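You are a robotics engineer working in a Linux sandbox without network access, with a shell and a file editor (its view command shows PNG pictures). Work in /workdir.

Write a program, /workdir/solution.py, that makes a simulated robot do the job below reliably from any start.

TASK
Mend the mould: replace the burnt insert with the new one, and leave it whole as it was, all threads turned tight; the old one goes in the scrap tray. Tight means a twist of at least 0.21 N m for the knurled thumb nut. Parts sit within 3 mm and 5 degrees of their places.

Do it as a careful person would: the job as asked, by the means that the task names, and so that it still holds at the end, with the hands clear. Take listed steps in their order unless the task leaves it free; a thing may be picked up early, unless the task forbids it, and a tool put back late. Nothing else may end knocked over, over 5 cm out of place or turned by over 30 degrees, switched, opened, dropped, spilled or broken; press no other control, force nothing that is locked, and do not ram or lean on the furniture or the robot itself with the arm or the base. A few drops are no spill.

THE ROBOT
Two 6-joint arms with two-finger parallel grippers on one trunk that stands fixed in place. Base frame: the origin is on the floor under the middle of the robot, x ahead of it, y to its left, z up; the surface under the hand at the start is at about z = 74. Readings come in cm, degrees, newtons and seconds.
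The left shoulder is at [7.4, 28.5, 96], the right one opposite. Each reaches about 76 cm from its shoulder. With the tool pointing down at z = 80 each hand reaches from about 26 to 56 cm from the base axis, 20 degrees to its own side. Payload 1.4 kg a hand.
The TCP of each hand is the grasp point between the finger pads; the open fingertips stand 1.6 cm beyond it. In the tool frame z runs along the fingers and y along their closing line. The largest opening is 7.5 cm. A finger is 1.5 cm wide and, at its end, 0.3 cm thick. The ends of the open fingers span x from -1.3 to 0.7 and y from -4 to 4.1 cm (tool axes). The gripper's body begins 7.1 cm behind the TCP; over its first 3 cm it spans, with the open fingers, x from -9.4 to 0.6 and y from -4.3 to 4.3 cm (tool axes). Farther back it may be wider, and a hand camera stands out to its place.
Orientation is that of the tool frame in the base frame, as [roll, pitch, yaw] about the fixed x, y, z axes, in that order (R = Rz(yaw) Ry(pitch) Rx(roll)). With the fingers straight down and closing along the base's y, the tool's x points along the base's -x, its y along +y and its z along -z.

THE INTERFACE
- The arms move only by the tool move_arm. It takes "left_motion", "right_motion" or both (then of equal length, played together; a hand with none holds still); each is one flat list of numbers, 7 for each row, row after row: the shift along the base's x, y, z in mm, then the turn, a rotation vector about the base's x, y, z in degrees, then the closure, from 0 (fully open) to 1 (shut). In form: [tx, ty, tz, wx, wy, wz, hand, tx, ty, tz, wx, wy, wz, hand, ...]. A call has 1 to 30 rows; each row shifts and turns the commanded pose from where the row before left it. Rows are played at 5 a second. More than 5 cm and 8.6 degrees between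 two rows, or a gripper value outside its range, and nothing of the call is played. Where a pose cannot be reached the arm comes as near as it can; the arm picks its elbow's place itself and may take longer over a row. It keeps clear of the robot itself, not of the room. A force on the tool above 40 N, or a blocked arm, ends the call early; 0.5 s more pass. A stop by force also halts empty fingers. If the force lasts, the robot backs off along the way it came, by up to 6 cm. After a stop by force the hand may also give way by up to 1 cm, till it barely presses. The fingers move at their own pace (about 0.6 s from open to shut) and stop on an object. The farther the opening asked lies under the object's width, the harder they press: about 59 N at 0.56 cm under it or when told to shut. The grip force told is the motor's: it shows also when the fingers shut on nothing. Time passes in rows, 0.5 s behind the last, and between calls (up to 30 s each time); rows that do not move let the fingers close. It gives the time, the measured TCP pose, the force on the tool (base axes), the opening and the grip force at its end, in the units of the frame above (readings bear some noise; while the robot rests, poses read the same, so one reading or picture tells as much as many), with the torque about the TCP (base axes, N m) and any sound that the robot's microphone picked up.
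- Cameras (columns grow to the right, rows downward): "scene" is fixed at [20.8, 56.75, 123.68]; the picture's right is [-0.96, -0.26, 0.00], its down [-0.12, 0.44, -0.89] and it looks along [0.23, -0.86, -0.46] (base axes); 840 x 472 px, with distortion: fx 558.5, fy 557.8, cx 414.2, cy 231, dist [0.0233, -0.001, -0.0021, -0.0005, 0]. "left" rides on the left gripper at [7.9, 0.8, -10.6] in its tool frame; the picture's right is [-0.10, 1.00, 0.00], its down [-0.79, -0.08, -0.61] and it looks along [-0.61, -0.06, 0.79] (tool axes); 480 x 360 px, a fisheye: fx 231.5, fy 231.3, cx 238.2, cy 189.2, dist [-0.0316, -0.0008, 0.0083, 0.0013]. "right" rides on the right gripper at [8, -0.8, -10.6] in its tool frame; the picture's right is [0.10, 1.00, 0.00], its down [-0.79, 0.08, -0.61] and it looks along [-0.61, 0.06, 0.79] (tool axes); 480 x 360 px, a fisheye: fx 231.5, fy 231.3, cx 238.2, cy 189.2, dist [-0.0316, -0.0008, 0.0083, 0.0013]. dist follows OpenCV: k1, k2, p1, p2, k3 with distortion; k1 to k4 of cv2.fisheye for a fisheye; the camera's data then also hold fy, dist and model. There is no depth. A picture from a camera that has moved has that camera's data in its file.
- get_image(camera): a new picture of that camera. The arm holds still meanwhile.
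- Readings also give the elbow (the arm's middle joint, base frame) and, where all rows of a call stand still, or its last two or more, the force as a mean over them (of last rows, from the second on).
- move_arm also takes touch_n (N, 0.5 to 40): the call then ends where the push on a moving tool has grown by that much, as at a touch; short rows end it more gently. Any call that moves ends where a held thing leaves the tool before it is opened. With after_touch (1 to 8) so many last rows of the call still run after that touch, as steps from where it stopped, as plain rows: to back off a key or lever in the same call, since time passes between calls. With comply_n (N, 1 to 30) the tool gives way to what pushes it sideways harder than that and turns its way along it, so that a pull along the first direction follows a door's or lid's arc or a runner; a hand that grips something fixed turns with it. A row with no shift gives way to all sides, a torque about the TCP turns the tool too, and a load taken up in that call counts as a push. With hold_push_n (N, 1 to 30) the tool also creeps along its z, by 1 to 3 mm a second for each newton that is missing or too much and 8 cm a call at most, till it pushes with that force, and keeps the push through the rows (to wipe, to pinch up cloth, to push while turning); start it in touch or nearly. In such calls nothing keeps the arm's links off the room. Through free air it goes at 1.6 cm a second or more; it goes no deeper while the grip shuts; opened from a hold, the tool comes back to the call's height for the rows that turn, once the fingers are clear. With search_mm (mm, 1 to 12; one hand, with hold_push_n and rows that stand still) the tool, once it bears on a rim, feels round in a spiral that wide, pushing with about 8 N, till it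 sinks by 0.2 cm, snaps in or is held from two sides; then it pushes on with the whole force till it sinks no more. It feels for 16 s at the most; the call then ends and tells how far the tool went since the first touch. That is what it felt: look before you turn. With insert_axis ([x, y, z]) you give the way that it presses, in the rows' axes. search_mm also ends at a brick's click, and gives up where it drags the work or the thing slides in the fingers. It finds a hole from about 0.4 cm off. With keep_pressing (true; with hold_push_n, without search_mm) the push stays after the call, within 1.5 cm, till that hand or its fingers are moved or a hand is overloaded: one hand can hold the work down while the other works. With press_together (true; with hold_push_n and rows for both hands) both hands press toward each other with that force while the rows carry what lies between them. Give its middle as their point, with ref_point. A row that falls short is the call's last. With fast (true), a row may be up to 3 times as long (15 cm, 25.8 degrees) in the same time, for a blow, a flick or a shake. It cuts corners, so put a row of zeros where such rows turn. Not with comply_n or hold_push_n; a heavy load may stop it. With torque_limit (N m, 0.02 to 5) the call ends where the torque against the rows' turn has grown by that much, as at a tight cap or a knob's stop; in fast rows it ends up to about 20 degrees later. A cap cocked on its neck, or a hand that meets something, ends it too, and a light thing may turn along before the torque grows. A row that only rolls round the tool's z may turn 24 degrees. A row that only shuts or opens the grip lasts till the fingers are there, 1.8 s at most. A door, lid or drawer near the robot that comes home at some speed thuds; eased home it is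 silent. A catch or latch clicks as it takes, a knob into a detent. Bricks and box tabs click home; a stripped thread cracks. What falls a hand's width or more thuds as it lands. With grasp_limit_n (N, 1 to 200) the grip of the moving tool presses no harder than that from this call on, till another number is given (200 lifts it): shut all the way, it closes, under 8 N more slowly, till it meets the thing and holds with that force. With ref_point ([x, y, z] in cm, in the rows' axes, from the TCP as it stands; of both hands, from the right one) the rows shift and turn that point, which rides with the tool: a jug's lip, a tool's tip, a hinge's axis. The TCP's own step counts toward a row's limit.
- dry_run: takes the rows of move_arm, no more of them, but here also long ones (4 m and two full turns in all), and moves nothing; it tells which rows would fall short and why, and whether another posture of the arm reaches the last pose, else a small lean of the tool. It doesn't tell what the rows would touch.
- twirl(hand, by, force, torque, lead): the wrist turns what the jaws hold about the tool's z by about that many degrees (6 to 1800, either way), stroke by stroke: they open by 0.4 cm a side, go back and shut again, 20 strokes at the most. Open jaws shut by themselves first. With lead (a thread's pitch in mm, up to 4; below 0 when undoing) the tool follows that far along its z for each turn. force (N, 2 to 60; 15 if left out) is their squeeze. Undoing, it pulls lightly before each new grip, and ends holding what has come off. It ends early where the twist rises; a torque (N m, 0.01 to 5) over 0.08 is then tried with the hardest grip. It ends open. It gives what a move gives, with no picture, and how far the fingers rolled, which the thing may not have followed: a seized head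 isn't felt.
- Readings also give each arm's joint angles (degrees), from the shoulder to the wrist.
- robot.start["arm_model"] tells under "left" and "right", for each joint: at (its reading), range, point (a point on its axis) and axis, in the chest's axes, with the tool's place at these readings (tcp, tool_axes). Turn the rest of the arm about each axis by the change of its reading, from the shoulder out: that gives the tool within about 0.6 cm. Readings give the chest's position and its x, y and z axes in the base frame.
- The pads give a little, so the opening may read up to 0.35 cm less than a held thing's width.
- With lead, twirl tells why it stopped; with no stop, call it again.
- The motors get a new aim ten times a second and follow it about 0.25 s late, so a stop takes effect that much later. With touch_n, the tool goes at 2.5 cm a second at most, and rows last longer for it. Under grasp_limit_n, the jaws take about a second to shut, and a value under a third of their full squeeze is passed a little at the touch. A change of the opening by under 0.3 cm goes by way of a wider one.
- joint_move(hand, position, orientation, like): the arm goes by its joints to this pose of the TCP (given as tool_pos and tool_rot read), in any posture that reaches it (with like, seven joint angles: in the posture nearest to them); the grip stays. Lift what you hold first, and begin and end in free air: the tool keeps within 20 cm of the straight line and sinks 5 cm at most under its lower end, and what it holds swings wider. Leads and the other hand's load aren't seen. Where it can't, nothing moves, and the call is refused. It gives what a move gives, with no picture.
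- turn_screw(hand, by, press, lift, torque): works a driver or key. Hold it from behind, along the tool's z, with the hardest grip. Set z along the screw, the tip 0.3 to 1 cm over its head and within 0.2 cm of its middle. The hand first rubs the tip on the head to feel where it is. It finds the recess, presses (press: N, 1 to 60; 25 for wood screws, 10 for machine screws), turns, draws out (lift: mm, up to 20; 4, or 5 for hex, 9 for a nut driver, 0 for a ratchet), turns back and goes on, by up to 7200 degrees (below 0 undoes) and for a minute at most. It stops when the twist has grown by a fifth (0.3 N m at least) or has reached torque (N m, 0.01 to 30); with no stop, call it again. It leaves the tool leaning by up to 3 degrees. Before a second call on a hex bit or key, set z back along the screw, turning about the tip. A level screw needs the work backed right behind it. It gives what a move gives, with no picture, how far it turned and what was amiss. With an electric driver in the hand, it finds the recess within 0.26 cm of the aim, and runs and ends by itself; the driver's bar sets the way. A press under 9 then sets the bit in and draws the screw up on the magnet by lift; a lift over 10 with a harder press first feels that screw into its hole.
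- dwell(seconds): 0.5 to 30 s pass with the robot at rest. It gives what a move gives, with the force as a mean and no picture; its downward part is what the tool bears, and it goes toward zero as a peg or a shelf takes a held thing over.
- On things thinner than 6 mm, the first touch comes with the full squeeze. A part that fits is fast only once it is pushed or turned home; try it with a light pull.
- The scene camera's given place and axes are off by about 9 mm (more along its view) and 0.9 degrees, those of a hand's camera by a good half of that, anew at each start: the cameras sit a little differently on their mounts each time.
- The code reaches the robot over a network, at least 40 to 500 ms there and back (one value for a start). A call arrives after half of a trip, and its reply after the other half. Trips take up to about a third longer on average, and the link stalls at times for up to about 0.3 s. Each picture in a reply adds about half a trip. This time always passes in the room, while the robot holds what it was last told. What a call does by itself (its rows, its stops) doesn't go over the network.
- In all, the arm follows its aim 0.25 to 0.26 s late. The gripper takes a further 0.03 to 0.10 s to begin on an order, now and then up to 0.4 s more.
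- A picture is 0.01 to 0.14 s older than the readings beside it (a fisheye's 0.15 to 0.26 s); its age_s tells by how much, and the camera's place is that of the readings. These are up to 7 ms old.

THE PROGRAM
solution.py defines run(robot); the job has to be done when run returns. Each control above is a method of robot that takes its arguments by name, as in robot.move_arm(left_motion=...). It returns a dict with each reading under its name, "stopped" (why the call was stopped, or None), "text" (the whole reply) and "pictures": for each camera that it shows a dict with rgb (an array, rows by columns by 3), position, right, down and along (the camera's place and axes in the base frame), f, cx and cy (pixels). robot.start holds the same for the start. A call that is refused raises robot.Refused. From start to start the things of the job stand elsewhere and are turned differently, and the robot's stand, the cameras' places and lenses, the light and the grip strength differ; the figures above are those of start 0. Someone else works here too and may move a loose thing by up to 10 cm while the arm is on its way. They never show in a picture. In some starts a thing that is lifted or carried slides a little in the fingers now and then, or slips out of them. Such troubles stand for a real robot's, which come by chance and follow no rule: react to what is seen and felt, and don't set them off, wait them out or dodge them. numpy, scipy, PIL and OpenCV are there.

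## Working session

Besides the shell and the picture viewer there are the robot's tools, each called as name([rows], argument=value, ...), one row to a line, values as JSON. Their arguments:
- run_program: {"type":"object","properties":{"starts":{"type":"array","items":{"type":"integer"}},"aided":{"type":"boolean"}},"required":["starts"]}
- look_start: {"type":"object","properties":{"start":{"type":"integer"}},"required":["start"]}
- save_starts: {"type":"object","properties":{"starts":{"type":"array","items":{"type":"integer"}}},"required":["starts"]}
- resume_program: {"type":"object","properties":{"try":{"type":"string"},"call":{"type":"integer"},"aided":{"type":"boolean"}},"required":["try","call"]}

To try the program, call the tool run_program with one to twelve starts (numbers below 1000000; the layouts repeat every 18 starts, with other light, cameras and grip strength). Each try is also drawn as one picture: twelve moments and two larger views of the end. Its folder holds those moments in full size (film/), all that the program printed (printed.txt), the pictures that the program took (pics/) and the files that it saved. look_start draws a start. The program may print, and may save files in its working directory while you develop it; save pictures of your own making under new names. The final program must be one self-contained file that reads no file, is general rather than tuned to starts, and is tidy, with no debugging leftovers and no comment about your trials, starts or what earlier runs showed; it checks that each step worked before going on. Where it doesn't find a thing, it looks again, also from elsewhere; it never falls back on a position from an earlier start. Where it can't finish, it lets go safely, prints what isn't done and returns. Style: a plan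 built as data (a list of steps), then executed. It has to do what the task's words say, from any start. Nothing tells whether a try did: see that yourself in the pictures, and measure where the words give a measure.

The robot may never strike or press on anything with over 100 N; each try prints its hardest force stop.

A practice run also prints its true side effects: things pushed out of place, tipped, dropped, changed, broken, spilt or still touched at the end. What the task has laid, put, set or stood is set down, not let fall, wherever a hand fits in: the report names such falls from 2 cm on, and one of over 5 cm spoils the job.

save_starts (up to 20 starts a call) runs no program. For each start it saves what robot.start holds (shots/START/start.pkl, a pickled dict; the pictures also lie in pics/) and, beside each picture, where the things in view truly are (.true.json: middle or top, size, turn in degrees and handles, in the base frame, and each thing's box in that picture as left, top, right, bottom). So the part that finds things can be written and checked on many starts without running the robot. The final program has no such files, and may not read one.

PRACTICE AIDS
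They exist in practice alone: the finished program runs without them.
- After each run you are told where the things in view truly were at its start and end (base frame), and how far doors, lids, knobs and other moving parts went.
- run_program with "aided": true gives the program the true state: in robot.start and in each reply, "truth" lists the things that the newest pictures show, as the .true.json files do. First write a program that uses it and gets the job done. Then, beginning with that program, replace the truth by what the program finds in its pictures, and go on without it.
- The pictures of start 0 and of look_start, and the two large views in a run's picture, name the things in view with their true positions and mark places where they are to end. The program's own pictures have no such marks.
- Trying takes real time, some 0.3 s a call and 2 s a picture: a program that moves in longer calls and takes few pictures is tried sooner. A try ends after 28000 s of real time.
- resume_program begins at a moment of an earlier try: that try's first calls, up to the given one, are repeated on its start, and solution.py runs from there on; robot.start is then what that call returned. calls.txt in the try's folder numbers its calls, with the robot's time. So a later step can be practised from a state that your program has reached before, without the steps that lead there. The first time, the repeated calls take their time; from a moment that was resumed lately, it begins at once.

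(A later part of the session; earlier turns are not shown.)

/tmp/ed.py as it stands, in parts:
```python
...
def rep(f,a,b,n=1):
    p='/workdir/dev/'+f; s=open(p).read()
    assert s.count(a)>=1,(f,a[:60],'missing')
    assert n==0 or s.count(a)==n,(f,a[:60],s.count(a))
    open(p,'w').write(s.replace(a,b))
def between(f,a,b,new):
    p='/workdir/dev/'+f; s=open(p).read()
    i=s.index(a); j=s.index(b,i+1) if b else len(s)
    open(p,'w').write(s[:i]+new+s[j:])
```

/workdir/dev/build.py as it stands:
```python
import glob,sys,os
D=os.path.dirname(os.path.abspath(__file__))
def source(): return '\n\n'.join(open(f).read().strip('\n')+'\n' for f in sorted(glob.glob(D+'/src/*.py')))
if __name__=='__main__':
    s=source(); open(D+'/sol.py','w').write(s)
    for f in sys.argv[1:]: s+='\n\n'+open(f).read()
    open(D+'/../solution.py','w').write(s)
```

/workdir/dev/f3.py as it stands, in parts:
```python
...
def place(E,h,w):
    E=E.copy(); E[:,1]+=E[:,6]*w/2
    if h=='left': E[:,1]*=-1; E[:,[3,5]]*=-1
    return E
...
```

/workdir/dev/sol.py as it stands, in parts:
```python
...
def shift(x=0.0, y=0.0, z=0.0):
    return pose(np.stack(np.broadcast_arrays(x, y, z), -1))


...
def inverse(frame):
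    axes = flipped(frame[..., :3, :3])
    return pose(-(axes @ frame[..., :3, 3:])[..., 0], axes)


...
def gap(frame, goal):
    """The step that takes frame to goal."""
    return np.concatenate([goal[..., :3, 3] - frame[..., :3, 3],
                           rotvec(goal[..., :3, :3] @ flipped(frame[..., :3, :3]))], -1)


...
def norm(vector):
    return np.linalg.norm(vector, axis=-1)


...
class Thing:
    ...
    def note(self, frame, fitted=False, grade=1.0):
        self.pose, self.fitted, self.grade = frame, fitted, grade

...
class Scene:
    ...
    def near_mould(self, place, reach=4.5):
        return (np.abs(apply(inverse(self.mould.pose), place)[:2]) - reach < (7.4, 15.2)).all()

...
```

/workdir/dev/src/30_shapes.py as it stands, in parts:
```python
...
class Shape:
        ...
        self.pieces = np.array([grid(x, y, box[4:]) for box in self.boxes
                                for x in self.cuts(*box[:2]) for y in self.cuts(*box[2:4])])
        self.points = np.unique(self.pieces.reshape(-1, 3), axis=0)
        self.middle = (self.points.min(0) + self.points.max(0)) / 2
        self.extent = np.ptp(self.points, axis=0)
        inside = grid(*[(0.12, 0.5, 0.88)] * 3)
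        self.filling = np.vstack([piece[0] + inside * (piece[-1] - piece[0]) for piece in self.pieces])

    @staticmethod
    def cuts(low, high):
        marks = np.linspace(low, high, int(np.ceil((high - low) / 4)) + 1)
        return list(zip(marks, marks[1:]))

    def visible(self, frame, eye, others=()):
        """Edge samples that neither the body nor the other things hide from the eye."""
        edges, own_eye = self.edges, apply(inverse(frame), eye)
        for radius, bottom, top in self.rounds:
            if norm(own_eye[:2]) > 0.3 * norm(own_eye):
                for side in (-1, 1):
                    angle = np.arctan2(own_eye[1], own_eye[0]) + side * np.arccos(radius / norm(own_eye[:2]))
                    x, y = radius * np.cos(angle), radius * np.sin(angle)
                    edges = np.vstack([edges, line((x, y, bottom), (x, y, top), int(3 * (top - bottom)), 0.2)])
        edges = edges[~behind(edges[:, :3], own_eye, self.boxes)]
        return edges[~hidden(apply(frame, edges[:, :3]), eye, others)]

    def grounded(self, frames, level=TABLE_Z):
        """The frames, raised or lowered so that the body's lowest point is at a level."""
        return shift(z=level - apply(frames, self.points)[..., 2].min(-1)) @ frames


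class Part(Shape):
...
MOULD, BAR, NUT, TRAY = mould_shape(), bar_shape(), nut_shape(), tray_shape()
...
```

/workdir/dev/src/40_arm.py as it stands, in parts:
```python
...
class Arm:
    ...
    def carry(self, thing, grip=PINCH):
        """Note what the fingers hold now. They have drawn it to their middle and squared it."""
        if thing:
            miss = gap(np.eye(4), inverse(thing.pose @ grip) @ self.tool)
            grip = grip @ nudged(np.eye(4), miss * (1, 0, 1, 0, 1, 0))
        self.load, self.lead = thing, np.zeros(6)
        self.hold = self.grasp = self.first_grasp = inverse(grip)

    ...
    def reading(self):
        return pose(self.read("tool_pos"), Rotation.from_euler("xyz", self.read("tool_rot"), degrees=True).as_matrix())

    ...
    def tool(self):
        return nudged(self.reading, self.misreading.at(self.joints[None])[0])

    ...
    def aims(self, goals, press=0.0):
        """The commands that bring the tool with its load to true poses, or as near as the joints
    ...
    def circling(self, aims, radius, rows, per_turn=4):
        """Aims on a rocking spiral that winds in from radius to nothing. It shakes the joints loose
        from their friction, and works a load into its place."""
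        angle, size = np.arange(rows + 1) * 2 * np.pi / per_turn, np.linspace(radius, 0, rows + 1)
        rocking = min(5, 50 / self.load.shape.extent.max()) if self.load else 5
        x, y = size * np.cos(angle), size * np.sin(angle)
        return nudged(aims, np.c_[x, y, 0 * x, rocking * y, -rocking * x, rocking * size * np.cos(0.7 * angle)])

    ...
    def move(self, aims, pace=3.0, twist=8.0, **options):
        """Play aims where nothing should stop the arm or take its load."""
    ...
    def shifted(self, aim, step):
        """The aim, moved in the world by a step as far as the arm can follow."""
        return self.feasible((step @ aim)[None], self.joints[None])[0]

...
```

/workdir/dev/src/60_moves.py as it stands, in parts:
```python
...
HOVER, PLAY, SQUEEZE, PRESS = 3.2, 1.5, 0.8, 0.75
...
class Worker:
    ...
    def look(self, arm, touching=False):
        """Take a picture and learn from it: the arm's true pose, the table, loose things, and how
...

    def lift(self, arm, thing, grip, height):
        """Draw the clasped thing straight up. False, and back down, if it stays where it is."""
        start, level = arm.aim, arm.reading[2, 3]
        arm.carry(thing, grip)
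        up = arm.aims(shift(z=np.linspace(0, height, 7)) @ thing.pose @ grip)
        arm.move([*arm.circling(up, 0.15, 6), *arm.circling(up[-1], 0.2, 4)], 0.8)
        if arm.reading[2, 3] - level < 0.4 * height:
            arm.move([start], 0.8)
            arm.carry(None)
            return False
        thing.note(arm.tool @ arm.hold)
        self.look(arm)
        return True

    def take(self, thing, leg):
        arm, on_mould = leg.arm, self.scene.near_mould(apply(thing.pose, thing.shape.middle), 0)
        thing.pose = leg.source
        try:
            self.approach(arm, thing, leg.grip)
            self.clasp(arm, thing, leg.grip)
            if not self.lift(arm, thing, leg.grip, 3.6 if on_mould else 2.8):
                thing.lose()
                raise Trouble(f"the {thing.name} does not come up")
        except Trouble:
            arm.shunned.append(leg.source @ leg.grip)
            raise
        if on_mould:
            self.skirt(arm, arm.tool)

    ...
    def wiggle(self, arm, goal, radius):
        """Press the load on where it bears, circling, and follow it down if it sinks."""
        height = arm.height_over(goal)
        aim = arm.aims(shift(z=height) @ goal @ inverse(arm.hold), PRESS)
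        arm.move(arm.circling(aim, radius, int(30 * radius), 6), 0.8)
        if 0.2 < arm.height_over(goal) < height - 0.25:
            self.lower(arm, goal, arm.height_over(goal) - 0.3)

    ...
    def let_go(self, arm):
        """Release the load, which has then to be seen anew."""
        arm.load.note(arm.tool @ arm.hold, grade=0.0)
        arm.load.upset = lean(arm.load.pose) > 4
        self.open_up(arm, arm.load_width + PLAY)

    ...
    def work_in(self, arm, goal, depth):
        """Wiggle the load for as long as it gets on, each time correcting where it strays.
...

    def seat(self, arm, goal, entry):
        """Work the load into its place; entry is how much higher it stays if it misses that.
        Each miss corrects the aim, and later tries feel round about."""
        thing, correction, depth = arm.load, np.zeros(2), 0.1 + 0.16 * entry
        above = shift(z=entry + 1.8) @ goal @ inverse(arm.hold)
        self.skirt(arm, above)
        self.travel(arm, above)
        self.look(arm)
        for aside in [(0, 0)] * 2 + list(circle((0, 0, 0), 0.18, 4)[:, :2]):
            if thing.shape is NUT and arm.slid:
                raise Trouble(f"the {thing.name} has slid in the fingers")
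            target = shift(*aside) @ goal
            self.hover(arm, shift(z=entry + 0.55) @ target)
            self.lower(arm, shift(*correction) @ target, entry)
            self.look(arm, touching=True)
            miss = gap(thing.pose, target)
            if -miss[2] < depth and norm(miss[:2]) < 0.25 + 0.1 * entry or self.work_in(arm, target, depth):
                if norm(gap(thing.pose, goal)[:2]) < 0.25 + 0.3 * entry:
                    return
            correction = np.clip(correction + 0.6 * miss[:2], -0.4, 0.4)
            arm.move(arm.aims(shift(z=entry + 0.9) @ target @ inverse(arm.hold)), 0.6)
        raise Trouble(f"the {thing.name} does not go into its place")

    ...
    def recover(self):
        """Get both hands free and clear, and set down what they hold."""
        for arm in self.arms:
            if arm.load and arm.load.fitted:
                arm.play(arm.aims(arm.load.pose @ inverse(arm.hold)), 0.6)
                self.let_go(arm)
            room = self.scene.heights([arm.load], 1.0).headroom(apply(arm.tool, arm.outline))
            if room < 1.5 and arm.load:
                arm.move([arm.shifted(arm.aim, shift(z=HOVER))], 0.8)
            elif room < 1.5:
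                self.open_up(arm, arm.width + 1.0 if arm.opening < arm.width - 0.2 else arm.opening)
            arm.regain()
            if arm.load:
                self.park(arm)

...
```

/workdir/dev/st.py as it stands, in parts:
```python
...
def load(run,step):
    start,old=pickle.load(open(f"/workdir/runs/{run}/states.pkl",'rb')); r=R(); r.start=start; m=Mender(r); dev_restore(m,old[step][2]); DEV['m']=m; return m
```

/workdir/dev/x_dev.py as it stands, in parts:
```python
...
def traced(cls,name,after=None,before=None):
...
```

```bash
cd /workdir/dev; cat > /tmp/e.py <<'EOF'
from ed import *
f='src/60_moves.py'
between(f,'    def lift(self, arm, thing, grip, height):','    def take(self, thing, leg):','''    @staticmethod
    def draw_up(arm, aims):
        """Play aims that raise the load. False, and back down, if it stays where it is."""
        start, level = arm.aim, arm.reading[2, 3]
        arm.move(aims, 0.8)
        if arm.reading[2, 3] - level > 0.4 * min(arm.aim[2, 3] - start[2, 3], HOVER):
            return True
        arm.move([start], 0.8)
        return False

    def lift(self, arm, thing, grip, height):
        """Take the clasped thing straight up. False if it stays where it is."""
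        arm.carry(thing, grip)
        up = arm.aims(shift(z=np.linspace(0, height, 7)) @ thing.pose @ grip)
        if not self.draw_up(arm, [*arm.circling(up, 0.15, 6), *arm.circling(up[-1], 0.2, 4)]):
            arm.carry(None)
            return False
        thing.note(arm.tool @ arm.hold)
        self.look(arm)
        return True

''')
rep(f,'''    def seat(self, arm, goal, entry):
        """Work the load into its place; entry is how much higher it stays if it misses that.
        Each miss corrects the aim, and later tries feel round about."""
''','''    def snug(self, arm, goal):
        """Whether the load, wiggled and pressed down, stays put when it is drawn to each side."""
        self.wiggle(arm, goal, 0.45)
        aim, places = arm.aim, []
        for side in ((1, 0), (-1, 0), (0, 1), (0, -1)):
            arm.move([shift(*side) @ aim], 0.5)
            places.append((arm.tool @ arm.hold)[:2, 3])
        arm.move([aim])
        return np.ptp(places, axis=0).max() < 0.62

    def seat(self, arm, goal, entry):
        """Work the load into its place, or till it is held fast; entry is how much higher it stays
        if it misses that place. Each miss corrects the aim, and later tries feel round about."""
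''')
rep(f,'''            if -miss[2] < depth and norm(miss[:2]) < 0.25 + 0.1 * entry or self.work_in(arm, target, depth):
                if norm(gap(thing.pose, goal)[:2]) < 0.25 + 0.3 * entry:
                    return
            correction = np.clip(correction + 0.6 * miss[:2], -0.4, 0.4)
            arm.move(arm.aims(shift(z=entry + 0.9) @ target @ inverse(arm.hold)), 0.6)
''','''            sunk = -miss[2] < depth and norm(miss[:2]) < 0.25 + 0.1 * entry or self.work_in(arm, target, depth)
            if sunk and norm(gap(thing.pose, goal)[:2]) < 0.25 + 0.3 * entry:
                if thing.shape is not NUT or self.snug(arm, target) or self.snug(arm, target):
                    return
            correction = np.clip(correction + 0.6 * miss[:2], -0.4, 0.4)
            if not self.draw_up(arm, arm.aims(shift(z=entry + 1.8) @ target @ inverse(arm.hold))):
                return
''')
rep(f,'''            if room < 1.5 and arm.load:
                arm.move([arm.shifted(arm.aim, shift(z=HOVER))], 0.8)
            elif room < 1.5:
''','''            if room < 1.5 and arm.load:
                if not self.draw_up(arm, [arm.shifted(arm.aim, shift(z=HOVER))]):
                    self.let_go(arm)
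            elif room < 1.5:
''')
EOF
PYTHONPATH=.:$PYTHONPATH python3 /tmp/e.py; cat ed.py; cat x_dev.py | head -120; cat x_slip.py; cat cfg.json
```

```text
import sys
def rep(f,a,b,n=1):
    p='/workdir/dev/'+f; s=open(p).read()
    assert s.count(a)>=1,(f,a[:60],'missing')
    assert n==0 or s.count(a)==n,(f,a[:60],s.count(a))
    open(p,'w').write(s.replace(a,b))
def between(f,a,b,new):
    p='/workdir/dev/'+f; s=open(p).read()
    i=s.index(a); j=s.index(b,i+1) if b else len(s)
    open(p,'w').write(s[:i]+new+s[j:])
# ---- development only: tracing, logging, resuming
import pickle,time,json,os,traceback,copy
np.set_printoptions(precision=2,suppress=True,linewidth=220)
DEV=dict(log=[],truth={},m=None,f=None,depth=0,n=0)
def tr(*a):
    m=DEV['m']
    if DEV['f']: print(f"{m.link.reply['time_s']:6.1f} c{DEV['n']}",'  '*DEV['depth']+' '.join(str(x) for x in a),file=DEV['f'],flush=True)
def dev_truth(thing):
    names={'right nut':'knurled thumb nut','left nut':'knurled thumb nut','new insert':'insert'}
    c=[t for t in DEV['truth'] if t['name']==names.get(thing.name,thing.name)]
    if not c or thing.pose is None: return ''
    sc=DEV['m'].scene; back=DEV.get('M',np.eye(4))@inverse(sc.mould.pose) if 'M' in DEV else np.eye(4)
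    p=apply(back@thing.pose,thing.shape.middle); t=min(c,key=lambda t:norm(p-t['centre']))
    return f"[{thing.name} true {t['centre']} yaw {t['yaw']} tilt {t['tilt']} est-true {p-t['centre']} lean {lean(thing.pose):.1f}]"
_call=Link.call
def _logged(self,control,**k):
    o=_call(self,control,**k); DEV['log'].append((control,k,{a:b for a,b in o.items() if a!='pictures'})); DEV['n']+=1
    if o.get('truth'): DEV['truth']=o['truth']
    ex=[l for l in o['text'].split('\n') if l and not l.startswith(('stops so far','left_','right_','chest','time_s','left joints','right joints','picture'))] if control!='get_image' else []
    if ex: tr('  !!',ex)
    return o
Link.call=_logged
def traced(cls,name,after=None,before=None):
    f=getattr(cls,name)
    def g(self,*a,**k):
        if before: tr(name,before(self,*a,**k)); DEV['depth']+=1
        try: r=f(self,*a,**k)
        finally:
            if before: DEV['depth']-=1
        if after:
            s=after(self,r,*a,**k)
            if s: tr(name,'->',s)
        return r
    setattr(cls,name,g)
def fs(f): return 'None' if f is None else f"{f.share:.2f}/{f.count}"
def pz(T): return f"{T[:3,3]} yaw {heading(T):.0f} tilt {-np.degrees(np.arcsin(T[2,0])):.0f}"
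for n in('sight_mould','find_mould'):
    def keep(s,r,*a): DEV['fit']=r
    traced(Scene,n,keep)
KIND={ON_TABLE:'T',NEAR_TABLE:'N',IN_PLACE:'P',ASKEW:'A',LYING:'L',WEDGED:'W'}
def _bf(s,r,view,thing,starts,sigma,*a): DEV['bf']=DEV.get('bf','')+(f" {KIND[sigma]}{r[0]:.2f}" if r[0] else '')
traced(Scene,'best_fit',_bf)
_look=Worker.look
def look(self,arm,**k):
    T,h=arm.tool,arm.hold; DEV['bf']=''; t=time.process_time(); v=_look(self,arm,**k)
    DEV.setdefault('views',{})[DEV['n']]=(v.eye,[(x.name,x.pose) for x in self.scene.things()])
    tr('look',arm.side[0],pz(arm.tool),fs(DEV.get('fit')),gap(T,arm.tool),*(['hold',v.hold_seen,'SLID'*bool(arm.slid),gap(h,arm.hold),dev_truth(arm.load)] if arm.load else []),f"{time.process_time()-t:.1f}s"); DEV['bf']=''
    return v
Worker.look=look
def _loc(s,r,view,thing,thorough=True,*a,**k):
    b,DEV['bf']=DEV['bf'],''
    return f"{thing.name} {'' if thorough else 'passing'} {r} {thing.grade:.2f} {'fitted'*bool(thing.fitted)} <{b}> {dev_truth(thing)}" if r or thorough else ''
traced(Scene,'locate',_loc)
def _mr(s,r,view,thing):
    b,DEV['bf']=DEV['bf'],''
    return f"{r if r is None else round(r,2)} {b} {dev_truth(thing)}"
traced(Scene,'measure_rise',_mr)
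traced(Arm,'settle',lambda s,r,goal,*a:f"miss {gap(s.tool,goal)} lead {s.lead}")
traced(Arm,'calibrate',lambda s,r:f"{r} {s.mount[:3,3]}")
def lg(l): return f"{l.arm.side} cost {l.cost:.1f} from {pz(l.source@l.grip)} to {pz(l.goal@l.grip)} lean {lean(l.source):.0f}>{lean(l.goal):.0f}"
traced(Worker,'route',lambda s,r,thing,*a:f"{thing.name} direct {r[1]} {lg(r[0])}")
traced(Worker,'righting',lambda s,r,thing,*a:f"{thing.name} {lg(r)}")
traced(Mender,'learn_bias',lambda s,r,nut,sw:f"{s.biases.get(s.key(nut,sw))}")
traced(Mender,'tighten',lambda s,r,nut,*a:f"{r} {dev_truth(nut)}",lambda s,*a:'')
traced(Worker,'wiggle',lambda s,r,arm,goal,*a:f"{a} {gap(goal,arm.tool@arm.hold)}")
traced(Worker,'lower',lambda s,r,arm,goal,*a:f"{np.array(a)} {r:.2f} off {gap(goal,arm.tool@arm.hold)} F {arm.read('contact_force')}")
traced(Worker,'lift',lambda s,r,arm,thing,*a:f"{r} {dev_truth(thing)}")
traced(Worker,'clasp',lambda s,r,arm,thing,*a:f"w {arm.width} {arm.read('grip_force')}N {dev_truth(thing)}")
traced(Worker,'approach',lambda s,r,arm,thing,grip:f"miss {gap(arm.tool,thing.pose@grip)}",lambda s,arm,thing,grip:thing.name)
traced(Worker,'set_down',None,lambda s,arm,goal:f"{arm.load.name} {pz(goal)}")
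traced(Worker,'seat',None,lambda s,arm,*a:arm.load.name)
traced(Worker,'recover',None,lambda s:'')
traced(Mender,'swing_for',lambda s,r,nut:f"{r.arm.side} tilt {180-lean(r.grip):.0f} {r.low:.0f}..{r.high:.0f}")
def _play(s,r,aims,*a,**k):
    if (k.get('fast') or len(aims)==4) and s.read('grip_force')>5: return f"lag {gap(s.reading,s.aim)} yaw {heading(s.tool):.0f} z {s.reading[2,3]:.2f} F {s.read('contact_force')} T {s.twist:.2f} w {s.width}"
traced(Arm,'play',_play)
_init=Trouble.__init__
def _tinit(s,*a): _init(s,*a); tr('TROUBLE',*a)
Trouble.__init__=_tinit
def dev_state(m):
    sc=m.scene; one=lambda t:(t.pose,t.fitted,t.home,t.grade)
    return dict(things={k:([one(t) for t in v] if isinstance(v,list) else one(v)) for k,v in vars(sc).items() if k not in('bare','foreign')},bare=sc.bare.copy(),foreign=sc.foreign,
        arms=[(a.mount,a.aim,a.lead,a.opening,list(a.misreading.seen)) for a in m.arms],M=DEV.get('M'),biases={(k[0].name,k[1].side,k[2]):v for k,v in m.biases.items()})
def dev_restore(m,s):
    sc=m.scene; sc.bare=s['bare']; sc.foreign=s.get('foreign',sc.foreign); del sc.inserts[len(s['things']['inserts']):]
    m.biases={(sc.named(k[0]),m.arms[k[1]=='left'],k[2]):v for k,v in s.get('biases',{}).items()}
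    if s.get('M') is not None: DEV['M']=s['M']
    for k,v in s['things'].items():
        for t,x in zip(getattr(sc,k),v) if isinstance(v,list) else [(getattr(sc,k),v)]:
            t.pose,t.fitted,t.home,t.grade=x
            if np.ndim(t.grade): t.grade=float(t.pose is not None)
    if sc.spare.home is not None: sc.spare.home=sc.burnt.home
    for a,(a.mount,a.aim,a.lead,a.opening,seen) in ((a,x) for a,x in zip(m.arms,s['arms'])):
        if seen: a.misreading.seen=seen[:-1]; a.misreading.learn(*seen[-1])
class Proxy:
    def __init__(s,r,start): s.r=r; s.start=start; s.Refused=r.Refused
    def __getattr__(s,n): return getattr(s.r,n)
def run(robot):
    first,last,start=0,len(PLAN),robot.start; states={}
    cfg=json.load(open('/workdir/dev/cfg.json')); last=cfg.get('last',last)
    if robot.start['time_s']>0:
        start,old=pickle.load(open(f"/workdir/runs/{cfg['from']}/states.pkl",'rb'))
        first=min(old,key=lambda k:abs(old[k][1]-robot.start['time_s'])); m=Mender(Proxy(robot,start)); m.link.reply=robot.start; dev_restore(m,old[first][2]); DEV['n']=old[first][0]
    else:
        m=Mender(robot)
        b=[t for t in start.get('truth',[]) if t['name']=='clamp bar']
        if b: DEV['M']=shift(*b[0]['centre'][:2],74)
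    DEV['m']=m; DEV['f']=open('trace.txt','w')
    try:
        for i in range(first,last):
            states[i]=(DEV['n'],m.link.reply['time_s'],dev_state(m)); tr('STEP',i,PLAN[i].aim)
            if not carry_out(m,PLAN[i]): print('FAILED at',PLAN[i].aim); carry_out(m,PLAN[-1]); break
        else: states[last]=(DEV['n'],m.link.reply['time_s'],dev_state(m)); print('done')
    except Exception: tr(traceback.format_exc()); print(traceback.format_exc()[-400:])
    finally:
        pickle.dump((start,states),open('states.pkl','wb')); pickle.dump((start,DEV['log']),open('log.pkl','wb')); pickle.dump(DEV.get('views'),open('views.pkl','wb'))
# ---- experiment: let loads go at random rows, to practise the recovery
SL=dict(rng=None,done={},left=None,load=None)
_real=Link.call
def _slipping(self,control,**k):
    m=DEV['m']
    if control!='move_arm' or m is None or k.get('fast'): return _real(self,control,**k)
    if SL['rng'] is None: SL['rng']=np.random.default_rng(int(abs(self.reply['time_s']*1000+self.reply['right_tool_pos'][0]*1e5)))
    rng=SL['rng']; key=next(a for a in k if a.endswith('_motion')); arm=m.arms[key[0]=='l']; cfg=json.load(open('/workdir/dev/cfg.json'))
    if arm.load is None: SL['load']=None; return _real(self,control,**k)
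    names=[f.name for f in traceback.extract_stack()]
    back='fit' in names or 'screw_on' in names; tag=(arm.load.name,back)
    if SL['load'] is not arm.load:
        SL['load']=arm.load; p=cfg.get('p_nut',.15) if arm.load.shape is NUT else cfg.get('p',.8)
        go=SL['done'].get(tag,0)<cfg.get('max',1) and rng.random()<p
        SL['left']=int(rng.integers(*(cfg.get('rows_back',[14,60]) if back else cfg.get('rows_off',[5,28])))) if go else None
    rows=np.reshape(k[key],(-1,7))
    if SL['left'] is None or 'lower' in names or 'wiggle' in names: return _real(self,control,**k)
    if SL['left']>=len(rows): SL['left']-=len(rows); return _real(self,control,**k)
    n=SL['left']; SL['left']=None; SL['done'][tag]=SL['done'].get(tag,0)+1; c=rows[-1,6]
    if n: _real(self,control,**{key:rows[:n].ravel().tolist()})
    tr('INJECT',arm.load.name,pz(arm.tool@arm.hold))
    o=_real(self,control,**{key:[0]*6+[max(c-1.4/7.5,0)]+([0]*6+[max(c-1.4/7.5,0)])*3+[0]*6+[c]})
    return dict(o,stopped='let go for practice')
Link.call=_slipping
{}
```

```bash
cd /workdir/dev; cat > /tmp/e.py <<'EOF'
from ed import *
f='src/60_moves.py'
rep(f,'''                if not self.draw_up(arm, [arm.shifted(arm.aim, shift(z=HOVER))]):
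                    self.let_go(arm)
''','''                free = self.draw_up(arm, [arm.shifted(arm.aim, shift(z=HOVER))])
                if not free and self.scene.near_mould(arm.tool[:3, 3], 0):
                    self.let_go(arm)
''')
f='x_dev.py'
rep(f,"traced(Worker,'lower'","traced(Worker,'snug',lambda s,r,arm,goal:f\"{r} {gap(goal,arm.tool@arm.hold)}\")\ntraced(Worker,'lower'")
EOF
PYTHONPATH=.:$PYTHONPATH python3 /tmp/e.py; python3 build.py x_dev.py; timeout 500 python3 mock.py "[0,3]" 2>&1 | tail -8; cat mock.py | head -70
```

```text
Trying to screw the left nut tight: the left nut does not go into its place.
Trying to screw the left nut tight: the left nut does not go into its place.
Trying to screw the left nut tight: the left nut does not go into its place.
Trying to screw the left nut tight: the left nut does not go into its place.
Trying to screw the left nut tight: the left nut does not go into its place.
Trying to screw the left nut tight: the left nut does not go into its place.
Trying to screw the left nut tight: the left nut does not go into its place.
3 True:146 True:311 True:339 True:399 True:439 True:479 False:2665 1293 41s
"""Offline smoke test: ideal perception, crude contact. python3 mock.py "[0,3]" """
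import build,pickle,sys,time,json,glob; exec(build.source())
np.set_printoptions(precision=2,suppress=True,linewidth=200)
class V: sure=hold_seen=True
class R:
    class Refused(Exception): pass
    def __init__(s,st):
        s.start=st; s.r={k:v for k,v in st.items() if k!='pictures'}; s.cmd={}; s.t=0; s.n=0; s.thing=None; s.turn={}
    def move_arm(s,fast=False,**k):
        (key,rows),=k.items(); side=key[:-7]; arm=s.m.arms[side=='left']; rows=np.array(rows).reshape(-1,7); c=s.cmd.get(side,arm.reading)
        assert len(rows)<=30 and norm(rows[:,:3]).max()<=(150 if fast else 50) and norm(rows[:,3:6]).max()<=(25.8 if fast else 8.6)
        for x in rows: c=nudged(c,np.r_[x[:3]/10,x[3:6]])
        s.cmd[side]=c; q,ok=arm.chain.solve(c[None]); s.t+=.2*len(rows)+.8; s.n+=1
        T=c; o=(1-rows[-1,6])*7.5; th=s.thing; tw=.03
        if not ok[0]: print('   unreachable aim',c[:3,3],q)
        if th and o<s.w and th.shape is NUT and th.fitted|(arm.load is None):
            s.turn[th]=s.turn.get(th,0)+rows[:,5].sum()
            if s.turn[th]<0: tw=min(-s.turn[th]*.015,.5); s.turn[th]=max(s.turn[th],-33)
        if arm.load:
            g,rise=arm.chain.yielding(q,apply(arm.hold,arm.load.shape.middle)); T=arm.chain.forward(q-g*arm.load.shape.weight)[0][0]
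            P=T@arm.hold; H=s.m.scene.mould.pose@arm.load.home; at=norm(P[:2,3]-H[:2,3])<1.5
            floor=H[2,3]+(.76 if arm.load.shape is NUT else 0) if at else 74+.4*(norm(P[:2,3]-s.m.scene.tray.pose[:2,3])<5)
            if P[2,3]<floor and not arm.load.fitted: T=arm.chain.forward(q-g*(arm.load.shape.weight-(floor-P[2,3])/rise))[0][0]
            if arm.load.shape is NUT and arm.load.fitted and s.turn.get(th,0)<2180: T=arm.reading
        s.r[side+'_tool_pos']=T[:3,3]; s.r[side+'_tool_rot']=Rotation.from_matrix(T[:3,:3]).as_euler('xyz',degrees=True)
        j=np.array(s.r[side+'_joint angles']); j[arm.chain.used]=q[0]; s.r[side+'_joint angles']=j
        s.r['time_s']=s.t; s.r[side+'_width']=max(o,s.w-.05) if th else o; s.r[side+'_wrist_torque']=[0,0,tw]
        return dict(s.r,stopped=None,text='')
def look(self,arm,**k):
    if arm.load: arm.load.pose=arm.tool@arm.hold
    return V()
def loc(s,v,t,*a,**k):
    t.note(t.pose,t.home is not None and norm(gap(s.home(t),t.pose)[:3])<1); return True
Worker.look=look; Scene.locate=loc; Scene.vacant=lambda *a:True
Scene.measure_rise=lambda s,v,t:max(r.turn.get(t,0),0)/360*PITCH
_c=Worker.clasp
def clasp(self,arm,thing,grip,*a): r.thing=thing; r.w=thing.shape.width(grip); _c(self,arm,thing,grip,*a)
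Worker.clasp=clasp
import os; os.chdir('/tmp'); exec(open('/workdir/dev/x_dev.py').read().replace('_look','_look2').replace('def look(','def look2(').replace('Worker.look=look','Worker.look=look2')); V.eye=None
for s in eval(sys.argv[1]):
    st=pickle.load(open(f'/workdir/shots/{s}/start.pkl','rb')); r=R(st); r.m=m=Mender(r); sc=m.scene; T={}
    for f in glob.glob(f'/workdir/shots/{s}/**/*.true.json',recursive=True):
        d=json.load(open(f)); d=d if isinstance(d,list) else d['things']
        for t in d:
            if t['name']!='insert' or t['centre'][2]<77: T[t['name']]=t
    if 'insert' not in T or 'scrap tray' not in T: print(s,'incomplete'); continue
    P=lambda t:shift(*t['centre'][:2],74)@spin(t['yaw']+90)
    sc.set_mould(P(T['clamp bar'])); sc.burnt.home=sc.spare.home=sc.inserts.pop(1).home; sc.put_home(sc.burnt)
    sc.spare.note(P(T['insert'])); sc.tray.note(P(T['scrap tray'])); F=Heights.FLOOR; my=sc.mould.pose[1,3]
    sc.bare=(F[...,0]>17)&(F[...,0]<sc.mould.pose[0,3]+(20 if s in(15,3,10,17) else 14))&(F[...,1]>my-42)&(F[...,1]<47)|(F[...,0]>17)&(F[...,0]<72)&(F[...,1]>my+18)&(F[...,1]<47); sc.bare&=norm(F[...,:2]-(25.5,my+25))>2.3
    t=time.time(); out=[]; DEV['m']=m; DEV['f']=open('/tmp/trace.txt','w')
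    for step in PLAN[1:]:
        ok=carry_out(m,step); out.append(f"{ok}:{r.t:.0f}")
        if not ok: break
    print(s,*out,r.n,f"{time.time()-t:.0f}s")
```

```bash
cd /workdir/dev; sed -i 's/^Worker.clasp=clasp/Worker.clasp=clasp; Worker.snug=lambda *a:True/' mock.py; timeout 500 python3 mock.py "[0,3]" 2>&1 | tail -8; python3 build.py x_dev.py x_slip.py
```

```text
The left nut is turned with 0.50 N m.
The right nut is turned with 0.50 N m.
0 True:145 True:288 True:312 True:342 True:412 True:446 True:620 True:801 True:805 275 23s
The left nut is turned with 0.50 N m.
The right nut is turned with 0.50 N m.
3 True:146 True:311 True:339 True:399 True:439 True:479 True:662 True:843 True:847 310 29s
```

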